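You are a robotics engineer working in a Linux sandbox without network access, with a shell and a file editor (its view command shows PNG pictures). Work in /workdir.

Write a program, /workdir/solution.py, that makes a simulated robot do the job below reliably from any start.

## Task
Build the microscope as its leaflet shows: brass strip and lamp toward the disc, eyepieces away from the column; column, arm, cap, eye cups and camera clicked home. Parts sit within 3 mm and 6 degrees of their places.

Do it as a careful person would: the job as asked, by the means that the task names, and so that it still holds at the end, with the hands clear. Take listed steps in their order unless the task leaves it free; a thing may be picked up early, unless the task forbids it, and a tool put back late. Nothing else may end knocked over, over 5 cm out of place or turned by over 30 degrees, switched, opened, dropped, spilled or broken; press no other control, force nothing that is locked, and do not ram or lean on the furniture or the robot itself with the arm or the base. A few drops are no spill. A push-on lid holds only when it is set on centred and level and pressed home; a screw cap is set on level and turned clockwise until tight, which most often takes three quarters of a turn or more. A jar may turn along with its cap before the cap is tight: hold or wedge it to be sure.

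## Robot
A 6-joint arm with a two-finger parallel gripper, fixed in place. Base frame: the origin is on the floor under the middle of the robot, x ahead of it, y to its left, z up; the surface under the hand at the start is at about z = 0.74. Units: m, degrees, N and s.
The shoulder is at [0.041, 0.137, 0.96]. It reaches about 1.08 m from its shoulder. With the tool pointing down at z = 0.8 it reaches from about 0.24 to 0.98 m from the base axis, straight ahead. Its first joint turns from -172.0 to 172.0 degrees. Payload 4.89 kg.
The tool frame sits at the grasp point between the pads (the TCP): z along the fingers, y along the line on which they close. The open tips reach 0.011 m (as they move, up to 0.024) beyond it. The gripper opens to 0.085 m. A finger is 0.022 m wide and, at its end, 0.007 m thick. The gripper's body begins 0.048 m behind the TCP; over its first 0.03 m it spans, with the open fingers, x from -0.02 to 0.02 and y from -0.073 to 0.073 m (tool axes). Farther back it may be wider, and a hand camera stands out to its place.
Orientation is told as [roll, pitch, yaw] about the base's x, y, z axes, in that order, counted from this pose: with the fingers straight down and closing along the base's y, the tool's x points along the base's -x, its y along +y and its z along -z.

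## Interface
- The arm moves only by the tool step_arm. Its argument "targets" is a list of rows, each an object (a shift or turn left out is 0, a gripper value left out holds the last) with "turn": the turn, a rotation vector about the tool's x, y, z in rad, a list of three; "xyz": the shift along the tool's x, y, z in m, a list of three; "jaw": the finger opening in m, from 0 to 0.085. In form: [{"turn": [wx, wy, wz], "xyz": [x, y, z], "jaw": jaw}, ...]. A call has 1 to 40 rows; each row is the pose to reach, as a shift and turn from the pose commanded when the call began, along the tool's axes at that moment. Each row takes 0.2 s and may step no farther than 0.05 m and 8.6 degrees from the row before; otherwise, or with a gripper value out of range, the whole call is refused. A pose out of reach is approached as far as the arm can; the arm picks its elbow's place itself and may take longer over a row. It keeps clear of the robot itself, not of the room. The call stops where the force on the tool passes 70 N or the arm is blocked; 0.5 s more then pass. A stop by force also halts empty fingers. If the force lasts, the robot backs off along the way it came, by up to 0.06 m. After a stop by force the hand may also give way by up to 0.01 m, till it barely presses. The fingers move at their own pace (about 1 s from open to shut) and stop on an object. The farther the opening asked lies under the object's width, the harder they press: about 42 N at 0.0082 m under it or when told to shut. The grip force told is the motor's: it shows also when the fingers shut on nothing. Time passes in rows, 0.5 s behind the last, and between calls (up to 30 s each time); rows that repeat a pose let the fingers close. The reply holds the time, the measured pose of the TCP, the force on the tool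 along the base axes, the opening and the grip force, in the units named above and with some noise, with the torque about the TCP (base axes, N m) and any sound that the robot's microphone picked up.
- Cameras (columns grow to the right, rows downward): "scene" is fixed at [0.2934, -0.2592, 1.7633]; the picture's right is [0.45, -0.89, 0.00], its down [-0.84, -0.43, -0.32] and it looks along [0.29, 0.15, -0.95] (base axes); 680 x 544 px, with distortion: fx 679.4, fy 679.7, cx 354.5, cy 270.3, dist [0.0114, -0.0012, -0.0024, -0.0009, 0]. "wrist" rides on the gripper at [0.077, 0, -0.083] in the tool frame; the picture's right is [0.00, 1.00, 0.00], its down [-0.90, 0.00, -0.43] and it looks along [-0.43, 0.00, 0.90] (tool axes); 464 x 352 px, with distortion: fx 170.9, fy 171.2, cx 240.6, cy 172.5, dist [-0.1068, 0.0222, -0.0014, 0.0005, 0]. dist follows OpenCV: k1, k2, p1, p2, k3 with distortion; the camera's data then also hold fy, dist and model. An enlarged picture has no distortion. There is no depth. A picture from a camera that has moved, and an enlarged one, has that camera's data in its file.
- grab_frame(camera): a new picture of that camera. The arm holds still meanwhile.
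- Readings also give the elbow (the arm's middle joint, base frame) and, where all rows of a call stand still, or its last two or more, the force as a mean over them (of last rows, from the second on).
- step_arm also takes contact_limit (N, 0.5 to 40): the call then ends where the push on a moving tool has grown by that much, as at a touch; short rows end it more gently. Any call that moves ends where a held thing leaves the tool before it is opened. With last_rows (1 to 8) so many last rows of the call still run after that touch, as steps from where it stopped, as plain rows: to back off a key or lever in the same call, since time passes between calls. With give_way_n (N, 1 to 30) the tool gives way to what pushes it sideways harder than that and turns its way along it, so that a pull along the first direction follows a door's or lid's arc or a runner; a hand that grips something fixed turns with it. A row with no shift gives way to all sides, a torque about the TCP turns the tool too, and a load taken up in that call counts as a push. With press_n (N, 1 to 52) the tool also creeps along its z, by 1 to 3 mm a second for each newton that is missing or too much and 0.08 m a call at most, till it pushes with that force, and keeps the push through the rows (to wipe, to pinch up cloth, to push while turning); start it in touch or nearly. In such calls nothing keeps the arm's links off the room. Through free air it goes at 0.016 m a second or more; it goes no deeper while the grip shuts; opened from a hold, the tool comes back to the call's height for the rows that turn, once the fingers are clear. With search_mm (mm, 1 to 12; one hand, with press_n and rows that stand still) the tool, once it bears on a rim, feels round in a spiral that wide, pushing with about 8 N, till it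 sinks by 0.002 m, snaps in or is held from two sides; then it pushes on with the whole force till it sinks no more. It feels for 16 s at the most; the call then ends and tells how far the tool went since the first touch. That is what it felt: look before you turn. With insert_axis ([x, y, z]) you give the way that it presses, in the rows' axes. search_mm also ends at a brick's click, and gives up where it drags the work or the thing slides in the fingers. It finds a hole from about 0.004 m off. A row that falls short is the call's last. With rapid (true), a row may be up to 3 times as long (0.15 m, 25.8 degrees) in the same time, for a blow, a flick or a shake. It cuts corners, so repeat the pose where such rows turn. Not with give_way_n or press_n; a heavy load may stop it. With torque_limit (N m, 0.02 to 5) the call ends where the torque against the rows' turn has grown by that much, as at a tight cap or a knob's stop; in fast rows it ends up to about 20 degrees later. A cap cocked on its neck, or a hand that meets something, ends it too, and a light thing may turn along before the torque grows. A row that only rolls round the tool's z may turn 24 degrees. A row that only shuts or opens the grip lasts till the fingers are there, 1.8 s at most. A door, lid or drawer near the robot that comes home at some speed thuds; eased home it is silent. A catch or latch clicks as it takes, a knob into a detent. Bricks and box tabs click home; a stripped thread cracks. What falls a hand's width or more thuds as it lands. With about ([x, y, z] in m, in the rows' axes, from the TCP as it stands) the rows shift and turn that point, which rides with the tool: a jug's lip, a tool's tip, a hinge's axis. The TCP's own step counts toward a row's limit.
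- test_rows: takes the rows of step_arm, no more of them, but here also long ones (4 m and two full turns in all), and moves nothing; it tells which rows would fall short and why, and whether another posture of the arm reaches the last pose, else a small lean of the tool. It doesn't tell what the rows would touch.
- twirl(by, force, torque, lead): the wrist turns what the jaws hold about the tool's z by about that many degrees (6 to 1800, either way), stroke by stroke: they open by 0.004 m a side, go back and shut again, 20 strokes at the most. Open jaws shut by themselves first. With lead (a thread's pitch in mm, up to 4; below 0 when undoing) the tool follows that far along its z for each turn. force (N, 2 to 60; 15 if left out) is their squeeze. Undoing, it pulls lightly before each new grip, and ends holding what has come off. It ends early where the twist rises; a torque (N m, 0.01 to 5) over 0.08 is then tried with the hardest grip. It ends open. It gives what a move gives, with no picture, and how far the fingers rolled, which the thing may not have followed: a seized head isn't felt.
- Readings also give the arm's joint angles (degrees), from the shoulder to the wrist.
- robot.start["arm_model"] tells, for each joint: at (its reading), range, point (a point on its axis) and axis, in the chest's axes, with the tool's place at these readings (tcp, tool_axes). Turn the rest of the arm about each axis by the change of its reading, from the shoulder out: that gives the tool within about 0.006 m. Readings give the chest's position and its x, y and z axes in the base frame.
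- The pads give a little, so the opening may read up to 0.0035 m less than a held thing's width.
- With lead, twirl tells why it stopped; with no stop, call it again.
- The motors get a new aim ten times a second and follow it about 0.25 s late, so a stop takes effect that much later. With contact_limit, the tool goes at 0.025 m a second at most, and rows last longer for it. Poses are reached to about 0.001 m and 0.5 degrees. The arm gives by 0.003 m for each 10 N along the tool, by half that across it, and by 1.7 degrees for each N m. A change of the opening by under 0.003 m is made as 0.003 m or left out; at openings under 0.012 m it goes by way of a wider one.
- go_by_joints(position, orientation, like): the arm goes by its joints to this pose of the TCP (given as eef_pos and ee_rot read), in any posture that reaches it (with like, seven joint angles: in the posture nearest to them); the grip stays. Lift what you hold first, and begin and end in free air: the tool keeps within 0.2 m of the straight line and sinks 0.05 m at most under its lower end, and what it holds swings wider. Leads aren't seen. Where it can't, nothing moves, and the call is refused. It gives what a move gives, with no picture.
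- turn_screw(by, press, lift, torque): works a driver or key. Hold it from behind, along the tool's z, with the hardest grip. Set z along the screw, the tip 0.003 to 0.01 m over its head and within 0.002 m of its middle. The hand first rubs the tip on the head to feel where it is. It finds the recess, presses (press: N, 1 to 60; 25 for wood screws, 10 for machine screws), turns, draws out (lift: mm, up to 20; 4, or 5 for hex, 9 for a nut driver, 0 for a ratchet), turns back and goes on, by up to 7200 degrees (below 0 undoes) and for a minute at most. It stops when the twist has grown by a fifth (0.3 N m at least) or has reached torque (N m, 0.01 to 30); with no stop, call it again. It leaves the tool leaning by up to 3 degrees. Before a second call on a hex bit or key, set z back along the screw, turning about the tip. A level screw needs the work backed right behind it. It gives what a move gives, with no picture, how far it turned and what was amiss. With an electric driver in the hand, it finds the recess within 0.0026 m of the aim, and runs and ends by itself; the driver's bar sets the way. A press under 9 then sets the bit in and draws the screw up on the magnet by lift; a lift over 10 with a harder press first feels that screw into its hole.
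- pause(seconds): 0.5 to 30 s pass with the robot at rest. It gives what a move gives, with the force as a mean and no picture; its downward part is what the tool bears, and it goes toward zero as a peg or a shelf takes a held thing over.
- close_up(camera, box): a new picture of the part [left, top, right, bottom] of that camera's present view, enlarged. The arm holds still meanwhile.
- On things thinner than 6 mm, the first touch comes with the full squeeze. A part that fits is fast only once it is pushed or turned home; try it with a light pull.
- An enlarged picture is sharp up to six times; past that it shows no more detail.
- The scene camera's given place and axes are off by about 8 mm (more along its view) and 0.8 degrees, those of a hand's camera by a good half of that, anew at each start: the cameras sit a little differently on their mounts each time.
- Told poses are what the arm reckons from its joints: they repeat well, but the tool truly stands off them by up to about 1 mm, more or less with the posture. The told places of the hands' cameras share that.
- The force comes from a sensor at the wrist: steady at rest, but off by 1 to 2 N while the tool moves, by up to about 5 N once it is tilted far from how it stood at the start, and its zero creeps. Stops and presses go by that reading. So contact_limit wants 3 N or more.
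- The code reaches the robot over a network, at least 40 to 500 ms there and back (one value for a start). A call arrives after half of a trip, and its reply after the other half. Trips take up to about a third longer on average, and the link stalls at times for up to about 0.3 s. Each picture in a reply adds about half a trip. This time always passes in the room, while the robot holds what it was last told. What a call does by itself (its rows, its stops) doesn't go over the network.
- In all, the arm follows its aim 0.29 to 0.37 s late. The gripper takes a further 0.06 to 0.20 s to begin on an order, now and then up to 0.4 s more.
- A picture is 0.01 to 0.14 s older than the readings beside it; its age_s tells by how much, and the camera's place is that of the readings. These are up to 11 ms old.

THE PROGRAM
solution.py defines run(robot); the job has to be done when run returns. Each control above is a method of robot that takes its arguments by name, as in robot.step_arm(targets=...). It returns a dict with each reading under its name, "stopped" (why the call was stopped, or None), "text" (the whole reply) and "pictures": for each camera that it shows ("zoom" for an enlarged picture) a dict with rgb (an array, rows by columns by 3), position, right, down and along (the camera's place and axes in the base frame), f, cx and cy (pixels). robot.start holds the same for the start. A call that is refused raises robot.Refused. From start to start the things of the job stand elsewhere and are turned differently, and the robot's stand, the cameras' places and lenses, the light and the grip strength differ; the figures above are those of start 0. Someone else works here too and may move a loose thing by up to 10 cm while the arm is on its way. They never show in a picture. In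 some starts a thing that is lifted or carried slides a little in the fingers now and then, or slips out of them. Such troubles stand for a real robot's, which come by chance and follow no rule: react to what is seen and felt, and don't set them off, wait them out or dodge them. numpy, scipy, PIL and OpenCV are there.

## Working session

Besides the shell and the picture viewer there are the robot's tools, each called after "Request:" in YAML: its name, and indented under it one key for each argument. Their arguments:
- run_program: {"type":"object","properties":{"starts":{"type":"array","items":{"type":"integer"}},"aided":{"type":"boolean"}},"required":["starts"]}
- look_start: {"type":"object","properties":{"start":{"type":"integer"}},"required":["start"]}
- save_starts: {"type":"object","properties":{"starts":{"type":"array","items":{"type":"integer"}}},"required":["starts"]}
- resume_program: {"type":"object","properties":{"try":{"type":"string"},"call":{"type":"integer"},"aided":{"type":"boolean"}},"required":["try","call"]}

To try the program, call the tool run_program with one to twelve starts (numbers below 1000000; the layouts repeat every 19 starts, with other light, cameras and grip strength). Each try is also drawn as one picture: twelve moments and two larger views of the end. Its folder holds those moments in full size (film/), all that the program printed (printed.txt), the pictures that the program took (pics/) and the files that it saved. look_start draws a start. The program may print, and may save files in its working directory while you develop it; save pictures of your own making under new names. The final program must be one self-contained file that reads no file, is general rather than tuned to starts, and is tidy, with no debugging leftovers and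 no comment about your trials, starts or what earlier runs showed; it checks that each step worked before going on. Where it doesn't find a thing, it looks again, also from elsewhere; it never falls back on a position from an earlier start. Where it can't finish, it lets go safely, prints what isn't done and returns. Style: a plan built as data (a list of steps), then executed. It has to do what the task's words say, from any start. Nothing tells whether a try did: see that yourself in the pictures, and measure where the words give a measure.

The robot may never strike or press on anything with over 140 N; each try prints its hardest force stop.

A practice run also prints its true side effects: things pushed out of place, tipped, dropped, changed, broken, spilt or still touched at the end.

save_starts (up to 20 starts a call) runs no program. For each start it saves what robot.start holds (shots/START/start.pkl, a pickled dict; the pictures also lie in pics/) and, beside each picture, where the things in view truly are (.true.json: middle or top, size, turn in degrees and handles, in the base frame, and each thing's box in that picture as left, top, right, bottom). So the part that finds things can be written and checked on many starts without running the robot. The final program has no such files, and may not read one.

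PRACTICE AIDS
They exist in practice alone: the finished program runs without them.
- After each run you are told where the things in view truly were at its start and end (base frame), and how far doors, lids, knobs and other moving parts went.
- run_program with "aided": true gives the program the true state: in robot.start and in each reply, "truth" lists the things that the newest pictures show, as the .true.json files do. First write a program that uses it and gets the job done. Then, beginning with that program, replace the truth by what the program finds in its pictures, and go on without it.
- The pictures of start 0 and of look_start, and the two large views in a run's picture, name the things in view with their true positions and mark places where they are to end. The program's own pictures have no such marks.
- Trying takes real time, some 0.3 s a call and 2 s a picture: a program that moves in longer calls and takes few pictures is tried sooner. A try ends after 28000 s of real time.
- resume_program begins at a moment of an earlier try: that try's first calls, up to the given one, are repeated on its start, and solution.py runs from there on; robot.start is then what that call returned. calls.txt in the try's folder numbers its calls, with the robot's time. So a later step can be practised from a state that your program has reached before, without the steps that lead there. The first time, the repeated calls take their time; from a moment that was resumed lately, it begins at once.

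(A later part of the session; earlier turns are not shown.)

View /workdir/tmp/m0.png

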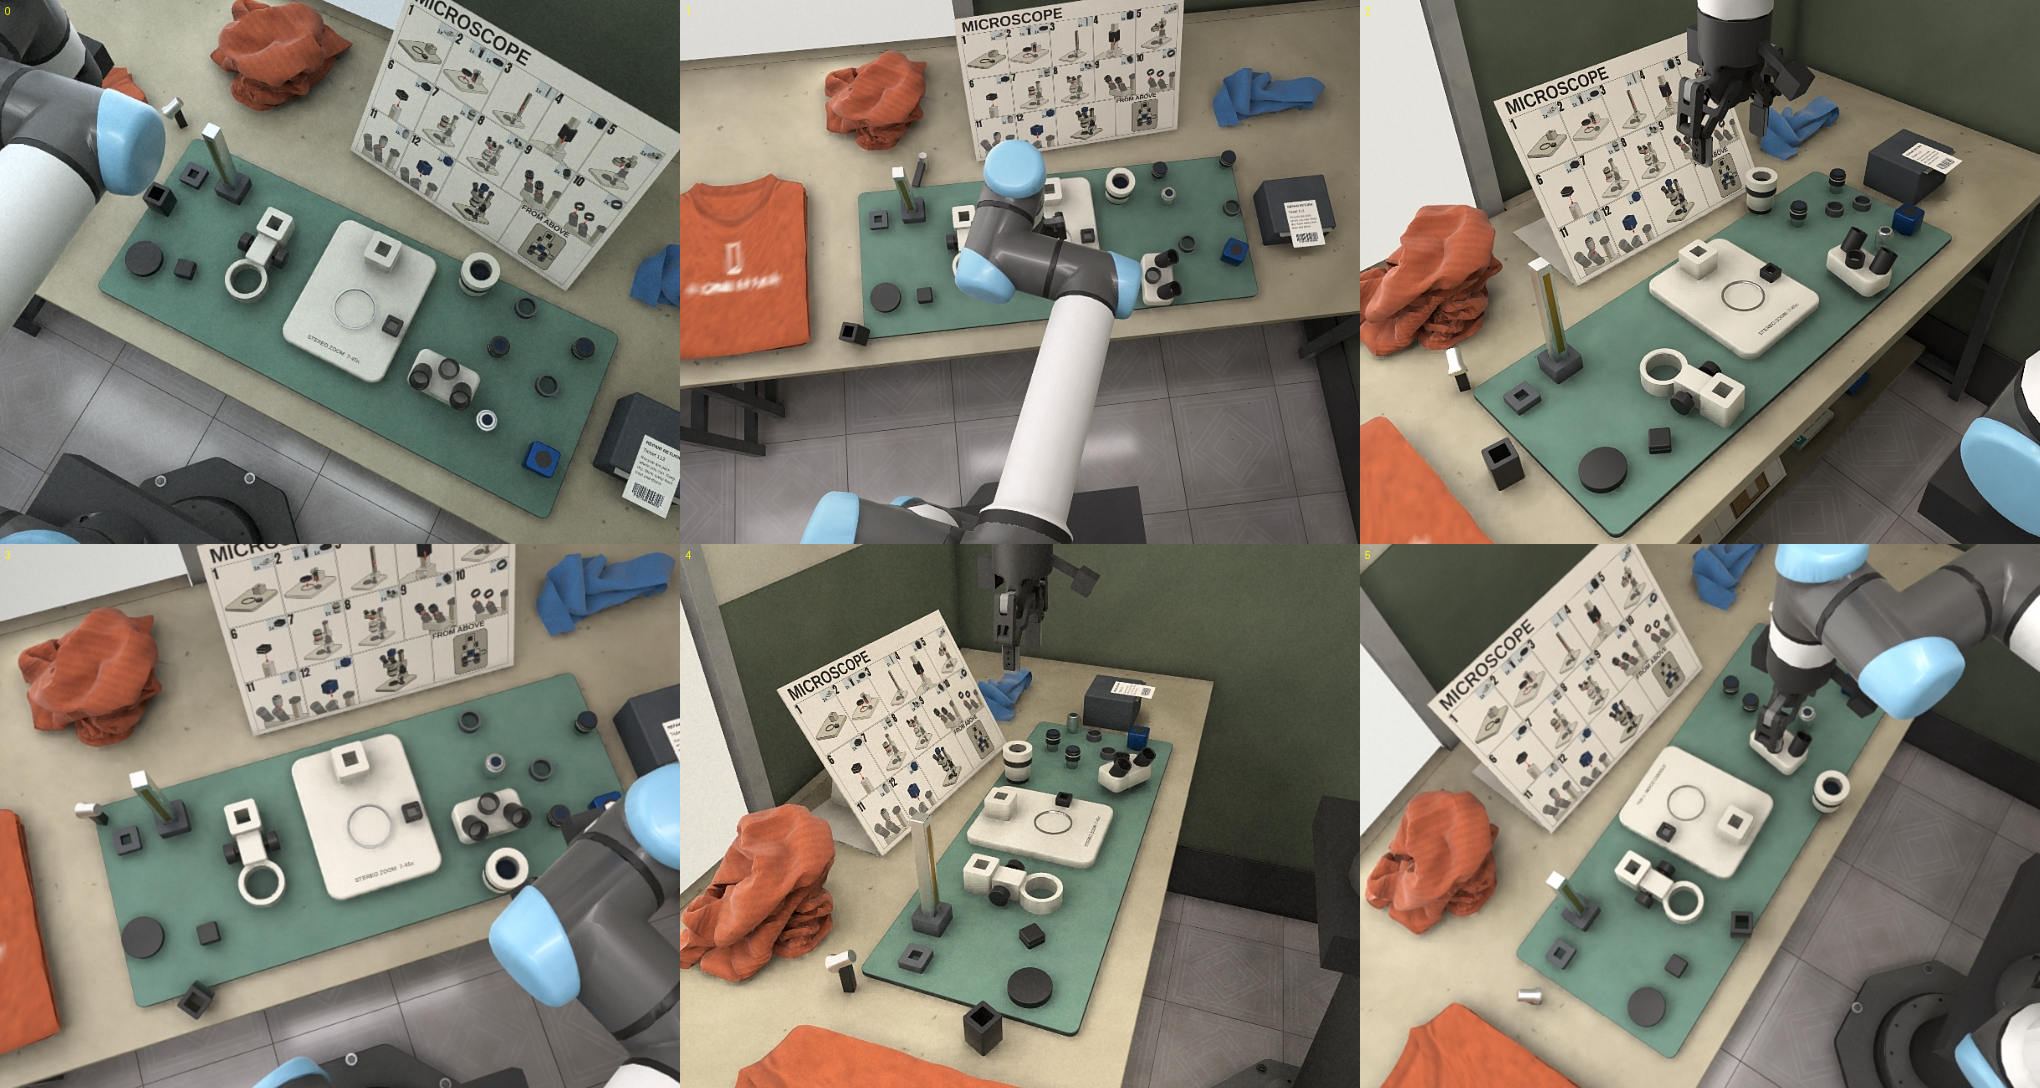

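View /workdir/tmp/m6.png

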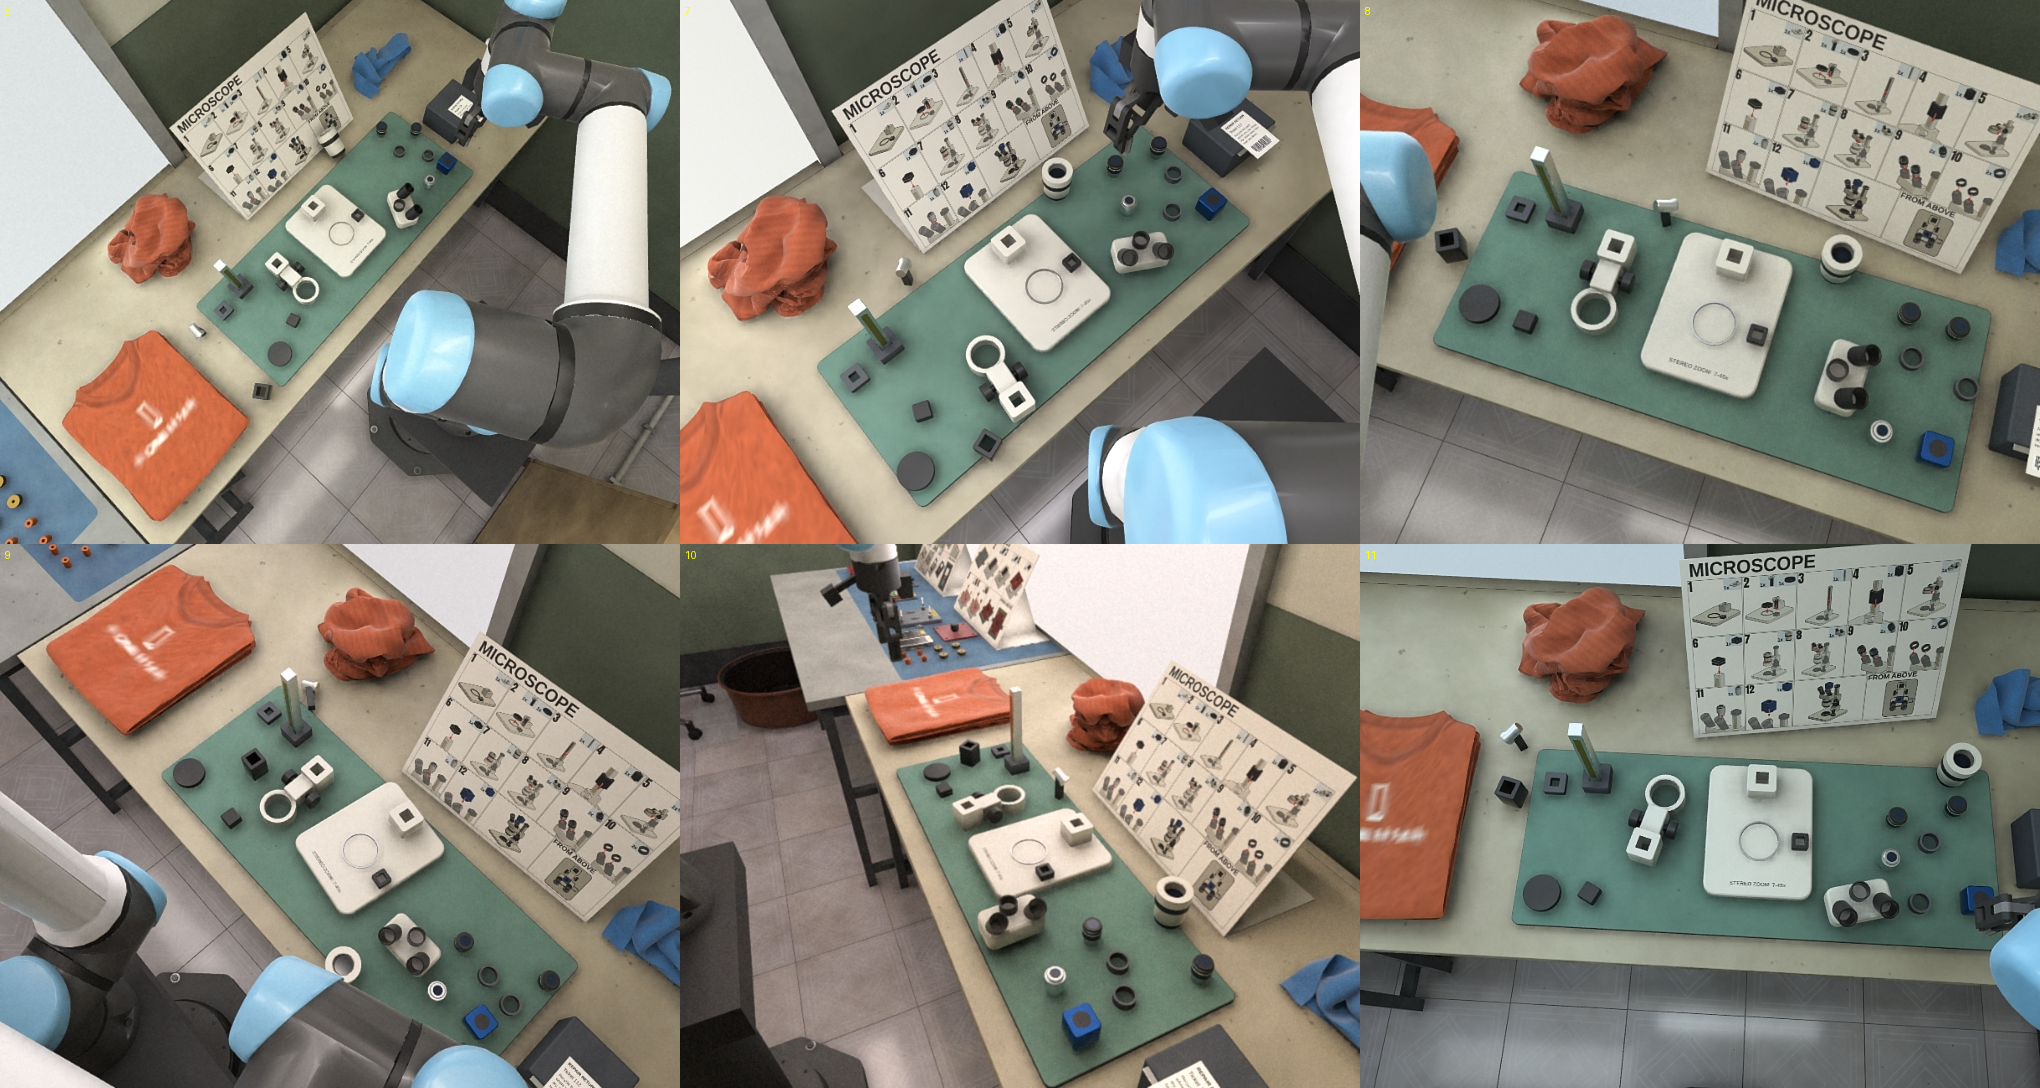

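View /workdir/tmp/m12.png

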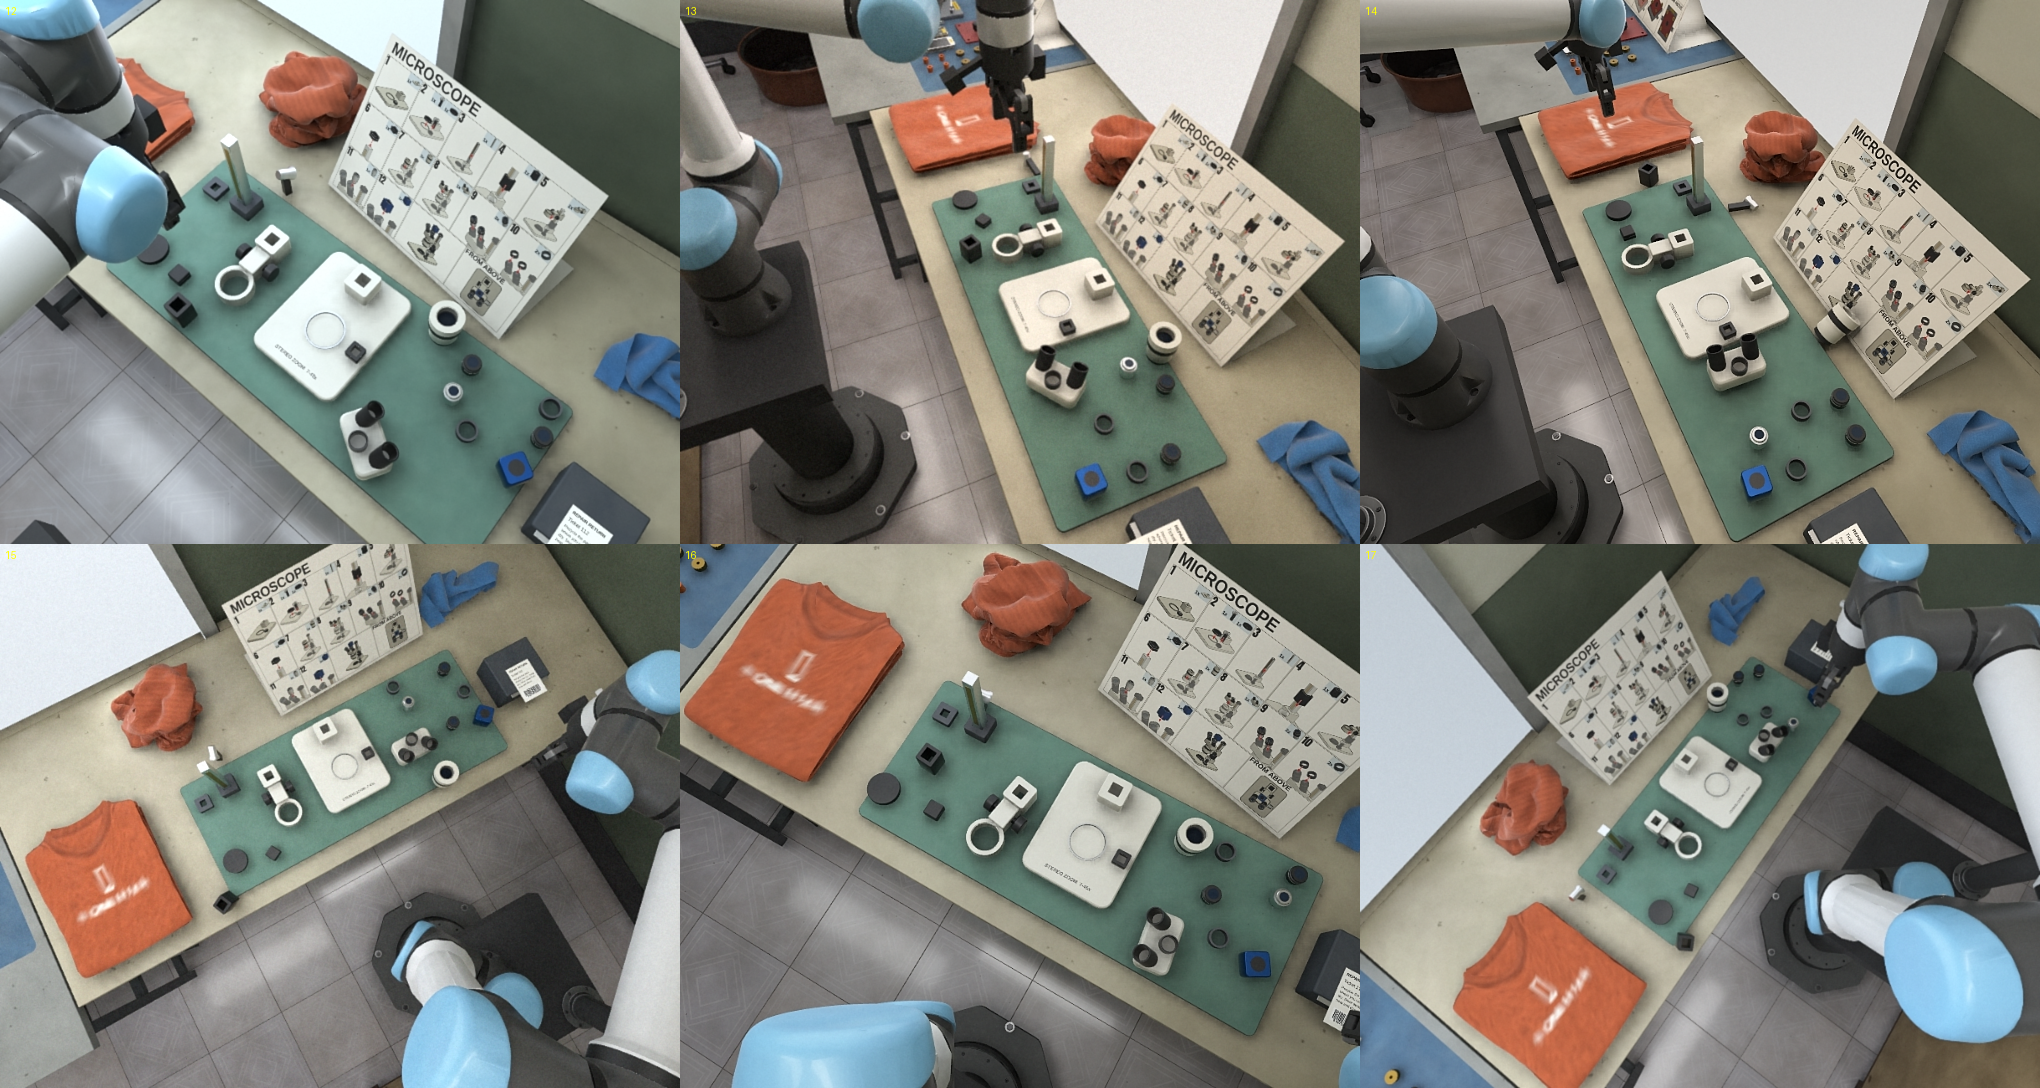

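```bash
cd /workdir; python3 -c "
import json,pickle
import numpy as np
names=['green work board','microscope foot','black stage disc','spot lamp','black spacer sleeve','square column','focus arm','column cap','zoom body','binocular head','eyepiece','grey eye cup','silver camera adapter','blue camera']
T={}
for s in range(19):
    a=json.load(open(f'shots/{s}/pics/000_scene.true.json'))['things']; b=json.load(open(f'shots/{s}/pics/000_wrist.true.json'))['things']
    seen={}
    for t in a+b: seen[(t['name'],tuple(t['centre']))]=t
    T[s]=list(seen.values())
print(set(t['name'] for s in T for t in T[s]))
for n in names:
    print(n)
    print('  '+' | '.join(f'{s}:'+' '.join(f\"{t['centre'][0]:.3f},{t['centre'][1]:.3f},{t['centre'][2]:.3f} y{t['yaw']:.0f}\"+(f\" TILT{t['tilt']}\" if t['tilt'] else '') for t in T[s] if t['name']==n) for s in T))
"
```

```text
{'blue camera', 'grey eye cup', 'focus arm', 'address label', 'zoom body', 'microscope foot', 'folded orange t-shirt', 'eyepiece', 'square column', 'black spacer sleeve', 'black stage disc', 'green work board', 'binocular head', 'spot lamp', 'column cap', 'silver camera adapter'}
green work board
  0: | 1:0.636,-0.130,0.757 y-90 | 2:0.536,0.020,0.757 y-90 | 3:0.536,-0.130,0.757 y-90 | 4:0.594,-0.035,0.757 y-91 | 5:0.636,-0.030,0.757 y-90 | 6: | 7:0.485,-0.028,0.757 y-90 | 8: | 9: | 10: | 11: | 12:0.636,0.020,0.757 y-90 | 13:0.595,-0.184,0.757 y-90 | 14: | 15: | 16: | 17: | 18:
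microscope foot
  0:0.556,-0.130,0.773 y-90 | 1:0.656,-0.130,0.773 y-90 | 2:0.556,0.020,0.773 y-90 | 3:0.556,-0.130,0.773 y-90 | 4:0.614,-0.035,0.773 y-91 | 5:0.671,-0.008,0.773 y92 | 6:0.556,-0.130,0.773 y-90 | 7:0.505,-0.028,0.773 y-90 | 8:0.656,-0.030,0.773 y-90 | 9:0.573,-0.073,0.773 y-100 | 10:0.650,-0.069,0.773 y-89 | 11:0.656,-0.030,0.773 y-90 | 12:0.656,0.020,0.773 y-90 | 13:0.615,-0.184,0.773 y-90 | 14:0.556,-0.030,0.773 y-90 | 15:0.656,0.020,0.773 y-90 | 16:0.606,0.020,0.773 y-90 | 17:0.556,-0.030,0.773 y-90 | 18:0.606,-0.030,0.773 y-90
black stage disc
  0:0.461,0.205,0.753 y-90 | 1:0.561,0.205,0.753 y-90 | 2:0.461,0.355,0.753 y-90 | 3:0.478,0.219,0.753 y50 | 4:0.524,0.301,0.753 y-91 | 5:0.561,0.305,0.753 y-90 | 6:0.444,0.195,0.753 y170 | 7:0.384,0.324,0.753 y91 | 8:0.561,0.305,0.753 y-90 | 9:0.428,0.260,0.753 y-20 | 10:0.555,0.252,0.753 y-175 | 11:0.536,0.306,0.753 y-150 | 12:0.561,0.355,0.753 y-90 | 13:0.523,0.170,0.753 y46 | 14:0.461,0.305,0.753 y-90 | 15:0.561,0.355,0.753 y-90 | 16:0.496,0.379,0.753 y-49 | 17:0.461,0.305,0.753 y-90 | 18:0.511,0.305,0.753 y-90
spot lamp
  0:0.697,0.285,0.775 y-33 | 1:0.820,0.121,0.753 y158 TILT75 | 2:0.700,0.399,0.775 y-23 | 3:0.663,0.241,0.783 y-114 | 4:0.751,0.367,0.775 y-164 | 5:0.711,0.385,0.775 y36 | 6:0.620,0.284,0.775 y-8 | 7:0.659,0.140,0.775 y133 | 8:0.774,0.090,0.783 y124 | 9:0.711,0.238,0.752 y144 TILT95 | 10:0.760,0.067,0.783 y112 | 11:0.789,0.381,0.775 y-56 | 12:0.808,0.261,0.775 y164 | 13:0.712,0.230,0.753 y-81 TILT75 | 14:0.725,0.202,0.750 y-106 TILT88 | 15:0.807,0.280,0.775 y-21 | 16:0.720,0.307,0.783 y106 | 17:0.637,0.384,0.775 y96 | 18:0.755,0.382,0.775 y114
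black spacer sleeve
  0:0.555,0.229,0.770 y3 | 1:0.492,0.264,0.767 y-109 TILT18 | 2:0.547,0.435,0.762 y-11 | 3:0.373,0.165,0.767 y-142 TILT14 | 4:0.556,0.383,0.762 y156 | 5:0.502,0.125,0.770 y-61 | 6:0.412,0.283,0.762 y124 | 7:0.338,0.216,0.770 y18 TILT2 | 8:0.630,0.380,0.762 y-60 | 9:0.525,0.183,0.770 y176 | 10:0.637,0.268,0.770 y-55 | 11:0.698,0.377,0.762 y-14 | 12:0.510,0.222,0.770 y89 | 13:0.486,0.005,0.770 y109 | 14:0.563,0.377,0.762 y121 | 15:0.484,0.414,0.766 y-66 TILT16 | 16:0.580,0.331,0.770 y-4 | 17:0.374,0.325,0.768 y-150 TILT15 | 18:0.644,0.383,0.762 y-55
square column
  0:0.631,0.140,0.843 y-90 | 1:0.731,0.140,0.843 y-90 | 2:0.631,0.290,0.843 y-90 | 3:0.631,0.140,0.843 y-90 | 4:0.693,0.234,0.843 y-91 | 5:0.731,0.240,0.843 y-90 | 6:0.631,0.140,0.843 y-90 | 7:0.579,0.242,0.843 y-90 | 8:0.731,0.240,0.843 y-90 | 9:0.631,0.190,0.843 y-90 | 10:0.722,0.202,0.843 y-89 | 11:0.731,0.240,0.843 y-90 | 12:0.731,0.290,0.843 y-90 | 13:0.692,0.085,0.843 y-90 | 14:0.631,0.240,0.843 y-90 | 15:0.731,0.290,0.843 y-90 | 16:0.681,0.290,0.843 y-90 | 17:0.631,0.240,0.843 y-90 | 18:0.681,0.240,0.843 y-90
focus arm
  0:0.544,0.040,0.769 y-90 | 1:0.644,0.040,0.769 y-90 | 2:0.473,0.197,0.769 y99 | 3:0.544,0.040,0.769 y-90 | 4:0.604,0.135,0.769 y-91 | 5:0.643,0.140,0.769 y-90 | 6:0.544,0.040,0.769 y-90 | 7:0.412,0.132,0.769 y83 | 8:0.643,0.140,0.769 y-90 | 9:0.543,0.090,0.769 y-90 | 10:0.616,0.082,0.769 y102 | 11:0.666,0.136,0.769 y75 | 12:0.644,0.190,0.769 y-90 | 13:0.604,-0.014,0.769 y-90 | 14:0.491,0.143,0.769 y-95 | 15:0.643,0.190,0.769 y-90 | 16:0.548,0.169,0.769 y-99 | 17:0.543,0.140,0.769 y-90 | 18:0.575,0.128,0.769 y-78
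column cap
  0:0.475,0.137,0.756 y-78 | 1:0.556,0.130,0.756 y-90 | 2:0.441,0.281,0.756 y139 | 3:0.456,0.130,0.756 y-90 | 4:0.549,0.218,0.756 y-39 | 5:0.556,0.230,0.756 y-90 | 6:0.475,0.115,0.756 y104 | 7:0.451,0.261,0.756 y-22 | 8:0.556,0.230,0.756 y-90 | 9:0.428,0.135,0.756 y178 | 10:0.549,0.180,0.756 y97 | 11:0.539,0.231,0.756 y152 | 12:0.556,0.280,0.756 y-90 | 13:0.540,0.088,0.756 y-151 | 14:0.456,0.230,0.756 y-90 | 15:0.534,0.268,0.756 y118 | 16:0.506,0.280,0.756 y-90 | 17:0.432,0.223,0.756 y10 | 18:0.477,0.239,0.756 y85
zoom body
  0:0.660,-0.276,0.783 y-42 | 1:0.724,-0.267,0.783 y11 | 2:0.680,-0.187,0.783 y64 | 3:0.412,-0.285,0.783 y84 | 4:0.705,-0.170,0.783 y4 | 5:0.492,-0.140,0.783 y140 TILT2 | 6:0.724,-0.305,0.778 y104 TILT50 | 7:0.622,-0.179,0.783 y126 | 8:0.775,-0.175,0.783 y139 | 9:0.394,-0.199,0.783 y23 TILT2 | 10:0.775,-0.290,0.783 y-126 | 11:0.772,-0.344,0.783 y103 | 12:0.758,-0.127,0.783 y177 | 13:0.733,-0.352,0.783 y-179 | 14:0.718,-0.174,0.779 y116 TILT47 | 15:0.498,-0.173,0.783 y78 | 16:0.671,-0.130,0.783 y-90 | 17:0.671,-0.221,0.783 y151 | 18:0.731,-0.179,0.783 y76
binocular head
  0:0.492,-0.295,0.788 y-90 | 1:0.532,-0.317,0.788 y-5 | 2:0.438,-0.144,0.788 y-10 | 3:0.492,-0.295,0.788 y-90 | 4:0.502,-0.208,0.788 y-125 | 5:0.608,-0.180,0.788 y-12 | 6:0.458,-0.287,0.788 y-30 | 7:0.414,-0.191,0.788 y-120 | 8:0.612,-0.228,0.788 y-2 | 9:0.492,-0.245,0.788 y-90 | 10:0.536,-0.219,0.788 y2 | 11:0.538,-0.184,0.788 y-76 | 12:0.540,-0.150,0.788 y58 | 13:0.532,-0.343,0.788 y126 | 14:0.514,-0.165,0.788 y175 | 15:0.592,-0.145,0.788 y-90 | 16:0.492,-0.154,0.788 y-173 | 17:0.492,-0.195,0.788 y-90 | 18:0.542,-0.195,0.788 y-90
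eyepiece
  0:0.577,-0.348,0.769 y47 0.631,-0.460,0.769 y-90 | 1:0.756,-0.354,0.769 y108 0.765,-0.494,0.769 y120 | 2:0.602,-0.197,0.769 y136 0.614,-0.327,0.769 y-68 | 3:0.467,-0.392,0.769 y119 0.590,-0.484,0.769 y-169 | 4:0.674,-0.300,0.769 y84 0.618,-0.248,0.769 y9 | 5:0.696,-0.227,0.769 y-93 0.745,-0.240,0.769 y-10 | 6:0.583,-0.490,0.769 y-117 0.655,-0.430,0.769 y-120 | 7:0.580,-0.288,0.769 y-90 0.557,-0.379,0.769 y59 | 8:0.731,-0.290,0.769 y-90 0.731,-0.360,0.769 y-90 | 9:0.564,-0.302,0.769 y31 0.618,-0.436,0.769 y87 | 10:0.641,-0.277,0.769 y-179 0.750,-0.400,0.769 y166 | 11:0.683,-0.246,0.769 y100 0.707,-0.341,0.769 y-71 | 12:0.733,-0.197,0.769 y-34 0.707,-0.341,0.769 y5 | 13:0.701,-0.420,0.769 y115 0.646,-0.527,0.769 y8 | 14:0.644,-0.297,0.769 y-70 0.631,-0.360,0.769 y-90 | 15:0.601,-0.259,0.769 y-82 0.731,-0.310,0.769 y-90 | 16:0.604,-0.200,0.769 y-2 0.703,-0.309,0.769 y103 | 17:0.665,-0.311,0.769 y-25 0.631,-0.360,0.769 y-90 | 18:0.710,-0.312,0.769 y117 0.692,-0.386,0.769 y112
grey eye cup
  0:0.659,-0.363,0.755 y109 0.562,-0.437,0.755 y63 | 1:0.604,-0.388,0.755 y90 0.669,-0.489,0.755 y-103 | 2:0.576,-0.271,0.755 y109 0.551,-0.320,0.755 y90 | 3:0.650,-0.325,0.755 y39 0.546,-0.401,0.755 y69 | 4:0.559,-0.311,0.755 y-109 0.604,-0.375,0.755 y89 | 5:0.746,-0.395,0.755 y-146 0.634,-0.341,0.755 y122 | 6:0.580,-0.419,0.755 y34 0.512,-0.461,0.755 y156 | 7:0.445,-0.307,0.755 y-170 0.501,-0.368,0.755 y90 | 8:0.676,-0.311,0.755 y128 0.657,-0.393,0.755 y-168 | 9:0.559,-0.366,0.755 y-61 0.551,-0.420,0.755 y90 | 10:0.655,-0.332,0.755 y100 0.634,-0.384,0.755 y-20 | 11:0.552,-0.282,0.755 y19 0.651,-0.302,0.755 y-174 | 12:0.651,-0.250,0.755 y90 0.761,-0.328,0.755 y-10 | 13:0.578,-0.437,0.755 y-70 0.591,-0.527,0.755 y-11 | 14:0.582,-0.281,0.755 y-53 0.524,-0.360,0.755 y-18 | 15:0.663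,-0.333,0.755 y137 0.758,-0.184,0.755 y17 | 16:0.551,-0.244,0.755 y-98 0.689,-0.193,0.755 y47 | 17:0.550,-0.281,0.755 y152 0.589,-0.225,0.755 y75 | 18:0.637,-0.217,0.755 y152 0.599,-0.283,0.755 y48
silver camera adapter
  0:0.470,-0.374,0.768 y-99 | 1:0.701,-0.362,0.768 y157 | 2:0.456,-0.240,0.768 y-90 | 3:0.568,-0.331,0.768 y174 | 4:0.654,-0.390,0.768 y-82 | 5:0.598,-0.257,0.768 y90 | 6:0.456,-0.390,0.768 y-90 | 7:0.503,-0.247,0.768 y166 | 8:0.556,-0.290,0.768 y-90 | 9:0.476,-0.325,0.768 y67 | 10:0.552,-0.330,0.768 y-89 | 11:0.614,-0.233,0.768 y89 | 12:0.678,-0.201,0.768 y117 | 13:0.658,-0.365,0.768 y2 | 14:0.490,-0.295,0.768 y-180 | 15:0.698,-0.190,0.768 y33 | 16:0.656,-0.302,0.768 y97 | 17:0.470,-0.280,0.768 y116 | 18:0.533,-0.277,0.768 y1
blue camera
  0:0.456,-0.465,0.768 y-90 | 1:0.571,-0.471,0.768 y151 | 2:0.456,-0.315,0.768 y-90 | 3:0.456,-0.465,0.768 y-90 | 4:0.509,-0.369,0.768 y-91 | 5:0.556,-0.365,0.768 y-90 | 6:0.456,-0.465,0.768 y-90 | 7:0.406,-0.363,0.768 y-90 | 8:0.556,-0.365,0.768 y-90 | 9:0.492,-0.403,0.768 y-98 | 10:0.553,-0.405,0.768 y-89 | 11:0.556,-0.365,0.768 y-90 | 12:0.644,-0.336,0.768 y-122 | 13:0.512,-0.518,0.768 y-90 | 14:0.453,-0.355,0.768 y-99 | 15:0.582,-0.335,0.768 y46 | 16:0.538,-0.309,0.768 y-61 | 17:0.462,-0.395,0.768 y70 | 18:0.603,-0.345,0.768 y-107
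```

```bash
cd /workdir; cat > solution.py <<'EOF'
import numpy as np
def run(robot):
    print([m for m in dir(robot) if not m.startswith('_')])
    print(robot.start.get('truth'))
    boxes=[[320,5,615,200],[320,40,430,128],[420,30,530,118],[510,25,620,113],[320,100,430,188],[420,100,530,188],[510,90,620,178],
           [120,170,270,290],[260,215,410,335],[330,210,480,360],[450,320,570,416],[560,190,680,286],[500,250,620,346],[145,320,265,416]]
    for b in boxes:
        r=robot.close_up(camera='scene',box=b)
        p=r['pictures']['zoom']
        print(b,{k:(v if k!='rgb' else v.shape) for k,v in p.items()})
    print(r['text'])
EOF
```

```text
(no output)
```

Request:
run_program:
  starts: [11]
  aided: true

```text
start 11: the program ran to its end; ended at 3 s after 14 calls; force stops 0; side effects: none; picture: runs/002_start11/film.png
truly, at the start (base frame, m): microscope foot middle [0.656, -0.03, 0.773], turned -90.0 degrees; black stage disc middle [0.536, 0.306, 0.753], turned -150.0 degrees; spot lamp middle [0.789, 0.381, 0.775], turned -56.0 degrees; black spacer sleeve middle [0.698, 0.377, 0.762], turned -14.0 degrees; zoom body middle [0.772, -0.344, 0.783], turned 103.0 degrees; binocular head middle [0.538, -0.184, 0.788], turned -76.0 degrees; eyepiece middle [0.683, -0.246, 0.769], turned 100.0 degrees; eyepiece middle [0.707, -0.341, 0.769], turned -71.0 degrees; silver camera adapter middle [0.614, -0.233, 0.768], turned 89.0 degrees; square column middle [0.731, 0.24, 0.843], turned -90.0 degrees; focus arm middle [0.666, 0.136, 0.769], turned 75.0 degrees; column cap middle [0.539, 0.231, 0.756], turned 152.0 degrees; grey eye cup middle [0.552, -0.282, 0.755], turned 19.0 degrees; grey eye cup middle [0.651, -0.302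, 0.755], turned -174.0 degrees; blue camera middle [0.556, -0.365, 0.768], turned -90.0 degrees; address label middle [0.599, -0.5, 0.815], turned -90.0 degrees
truly, at the end (base frame, m): microscope foot middle [0.656, -0.03, 0.773], turned -90.0 degrees; black stage disc middle [0.536, 0.306, 0.753], turned -150.0 degrees; spot lamp middle [0.789, 0.381, 0.775], turned -56.0 degrees; black spacer sleeve middle [0.698, 0.377, 0.762], turned -14.0 degrees; zoom body middle [0.772, -0.344, 0.783], turned 103.0 degrees; binocular head middle [0.538, -0.184, 0.788], turned -76.0 degrees; eyepiece middle [0.683, -0.246, 0.769], turned 100.0 degrees; eyepiece middle [0.707, -0.341, 0.769], turned -71.0 degrees; silver camera adapter middle [0.614, -0.233, 0.768], turned 89.0 degrees; square column middle [0.731, 0.24, 0.843], turned -90.0 degrees; focus arm middle [0.666, 0.136, 0.769], turned 75.0 degrees; column cap middle [0.539, 0.231, 0.756], turned 152.0 degrees; grey eye cup middle [0.552, -0.282, 0.755], turned 19.0 degrees; grey eye cup middle [0.651, -0.302, 0.755], turned -174.0 degrees; blue camera middle [0.556, -0.365, 0.768], turned -90.0 degrees; address label middle [0.599, -0.5, 0.815], turned -90.0 degrees
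 1.7574]), 'right': array([ 0.0572, -0.9984,  0.    ]), 'down': array([-0.9396, -0.0538, -0.3379]), 'along': array([ 0.3374,  0.0193, -0.9412]), 'f': 4026.1, 'cx': -405.0, 'cy': 1051.3, 'age_s': 0.081, 'rgb': (545, 680, 3)}
[510, 90, 620, 178] {'position': array([0.3303, 0.0196, 1.7574]), 'right': array([ 0.0572, -0.9984,  0.    ]), 'down': array([-0.9396, -0.0538, -0.3379]), 'along': array([ 0.3374,  0.0193, -0.9412]), 'f': 4026.1, 'cx': -960.4, 'cy': 1111.8, 'age_s': 0.081, 'rgb': (545, 680, 3)}
[120, 170, 270, 290] {'position': array([0.3303, 0.0196, 1.7574]), 'right': array([ 0.0572, -0.9984,  0.    ]), 'down': array([-0.9396, -0.0538, -0.3379]), 'along': array([ 0.3374,  0.0193, -0.9412]), 'f': 2956.1, 'cx': 1063.0, 'cy': 454.6, 'age_s': 0.081, 'rgb': (545, 680, 3)}
[260, 215, 410, 335] {'position': array([0.3303, 0.0196, 1.7574]), 'right': array([ 0.0572, -0.9984,  0.    ]), 'down': array([-0.9396, -0.0538, -0.3379]), 'along': array([ 0.3374,  0.0193, -0.9412]), 'f': 2951.2, 'cx': 428.2, 'cy': 251.1, 'age_s': 0.081, 'rgb': (545, 680, 3)}
[330, 210, 480, 360] {'position': array([0.3303, 0.0196, 1.7574]), 'right': array([ 0.0572, -0.9984,  0.    ]), 'down': array([-0.9396, -0.0538, -0.3379]), 'along': array([ 0.3374,  0.0193, -0.9412]), 'f': 2366.5, 'cx': 156.0, 'cy': 218.7, 'age_s': 0.07, 'rgb': (545, 680, 3)}
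[450, 320, 570, 416] {'position': array([0.3303, 0.0196, 1.7574]), 'right': array([ 0.0572, -0.9984,  0.    ]), 'down': array([-0.9396, -0.0538, -0.3379]), 'along': array([ 0.3374,  0.0193, -0.9412]), 'f': 3686.9, 'cx': -541.4, 'cy': -281.5, 'age_s': 0.06, 'rgb': (545, 680, 3)}
[560, 190, 680, 286] {'position': array([0.3303, 0.0196, 1.7574]), 'right': array([ 0.0572, -0.9984,  0.    ]), 'down': array([-0.9396, -0.0538, -0.3379]), 'along': array([ 0.3374,  0.0193, -0.9412]), 'f': 3694.6, 'cx': -1166.0, 'cy': 454.1, 'age_s': 0.06, 'rgb': (545, 680, 3)}
[500, 250, 620, 346] {'position': array([0.3303, 0.0196, 1.7574]), 'right': array([ 0.0572, -0.9984,  0.    ]), 'down': array([-0.9396, -0.0538, -0.3379]), 'along': array([ 0.3374,  0.0193, -0.9412]), 'f': 3689.5, 'cx': -825.1, 'cy': 114.7, 'age_s': 0.049, 'rgb': (545, 680, 3)}
[145, 320, 265, 416] {'position': array([0.3303, 0.0196, 1.7574]), 'right': array([ 0.0572, -0.9984,  0.    ]), 'down': array([-0.9396, -0.0538, -0.3379]), 'along': array([ 0.3374,  0.0193, -0.9412]), 'f': 3694.6, 'cx': 1187.7, 'cy': -282.4, 'age_s': 0.049, 'rgb': (545, 680, 3)}
5.68 times; it has an f, cx and cy of its own
```

```bash
cd /workdir; ls -R runs/002_start11 | head -70; head -c 1500 runs/002_start11/printed.txt; cat runs/002_start11/calls.txt
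cat > tmp/mont.py <<'EOF'
import sys
from PIL import Image, ImageDraw
def mont(files,out,cols=3,scale=1.0):
    ims=[Image.open(f).convert('RGB') for f in files]
    ims=[i.resize((int(i.width*scale),int(i.height*scale)),Image.LANCZOS) if scale!=1 else i for i in ims]
    w=max(i.width for i in ims);h=max(i.height for i in ims)
    rows=(len(ims)+cols-1)//cols
    M=Image.new('RGB',(w*cols,h*rows))
    for k,(i,f) in enumerate(zip(ims,files)):
        ImageDraw.Draw(i).text((4,4),f.split('/')[-1],fill=(255,0,255)); M.paste(i,(w*(k%cols),h*(k//cols)))
    M.save(out)
if __name__=='__main__':
    mont(sys.argv[4:],sys.argv[1],int(sys.argv[2]),float(sys.argv[3]))
EOF
f=($(ls runs/002_start11/pics/*zoom*.png)); python3 tmp/mont.py tmp/a.png 3 1 ${f[@]:1:6};  python3 tmp/mont.py tmp/b.png 3 1 ${f[@]:7:6}
```

```text
runs/002_start11:
calls.txt
film
film.png
pics
printed.txt
solution.py

runs/002_start11/film:
00_0s.png
01_0s.png
02_0s.png
03_0s.png
04_0s.png
05_0s.png
06_3s.png
07_3s.png
08_3s.png
09_3s.png
10_3s.png
11_3s.png

runs/002_start11/pics:
000_scene.json
000_scene.png
000_wrist.json
000_wrist.png
001_zoom.json
001_zoom.png
002_zoom.json
002_zoom.png
003_zoom.json
003_zoom.png
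004_zoom.json
004_zoom.png
005_zoom.json
005_zoom.png
006_zoom.json
006_zoom.png
007_zoom.json
007_zoom.png
008_zoom.json
008_zoom.png
009_zoom.json
009_zoom.png
010_zoom.json
010_zoom.png
011_zoom.json
011_zoom.png
012_zoom.json
012_zoom.png
013_zoom.json
013_zoom.png
014_zoom.json
014_zoom.png
['Refused', 'start']
[{'name': 'microscope foot', 'centre': [0.656, -0.03, 0.773], 'size': [0.17, 0.22, 0.05], 'yaw': -90.0, 'tilt': 0, 'foot_top_z': [0.748, 0.798]}, {'name': 'black stage disc', 'centre': [0.536, 0.306, 0.753], 'size': [0.058, 0.058, 0.011], 'yaw': -150.0, 'tilt': 0, 'foot_top_z': [0.748, 0.759]}, {'name': 'spot lamp', 'centre': [0.789, 0.381, 0.775], 'size': [0.038, 0.024, 0.07], 'yaw': -56.0, 'tilt': 0, 'foot_top_z': [0.74, 0.81]}, {'name': 'black spacer sleeve', 'centre': [0.698, 0.377, 0.762], 'size': [0.034, 0.034, 0.045], 'yaw': -14.0, 'tilt': 0, 'foot_top_z': [0.74, 0.785]}, {'name': 'zoom body', 'centre': [0.772, -0.344, 0.783], 'size': [0.055, 0.055, 0.07], 'yaw': 103.0, 'tilt': 0, 'foot_top_z': [0.748, 0.818]}, {'name': 'binocular head', 'centre': [0.538, -0.184, 0.788], 'size': [0.096, 0.065, 0.08], 'yaw': -76.0, 'tilt': 0, 'foot_top_z': [0.748, 0.828]}, {'name': 'eyepiece', 'centre': [0.683, -0.246, 0.769], 'size': [0.03, 0.03, 0.042], 'yaw': 100.0, 'tilt': 0, 'foot_top_z': [0.748, 0.79]}, {'name': 'eyepiece', 'centre': [0.707, -0.341, 0.769], 'size': [0.03, 0.03, 0.042], 'yaw': -71.0, 'tilt': 0, 'foot_top_z': [0.748, 0.79]}, {'name': 'silver camera adapter', 'centre': [0.614, -0.233, 0.768], 'size': [0.029, 0.029, 0.041], 'yaw': 89.0, 'tilt': 0, 'foot_top_z': [0.748, 0.789]}, {'name': 'square column', 'centre': [0.731, 0.24, 0.843], 'size': [0.02, 0.02, 0.19], 'yaw': -90.0, 'tilt': 0, 'foot_top_z': [0.748, 0.938]}, {'name': 'focus arm', 'centre'1 0.1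 s close_up
2 0.3 s close_up
3 0.5 s close_up
4 0.7 s close_up
5 0.9 s close_up
6 1.1 s close_up
7 1.3 s close_up
8 1.5 s close_up
9 1.7 s close_up
10 1.9 s close_up
11 2.0 s close_up
12 2.2 s close_up
13 2.4 s close_up
14 2.6 s close_up
```

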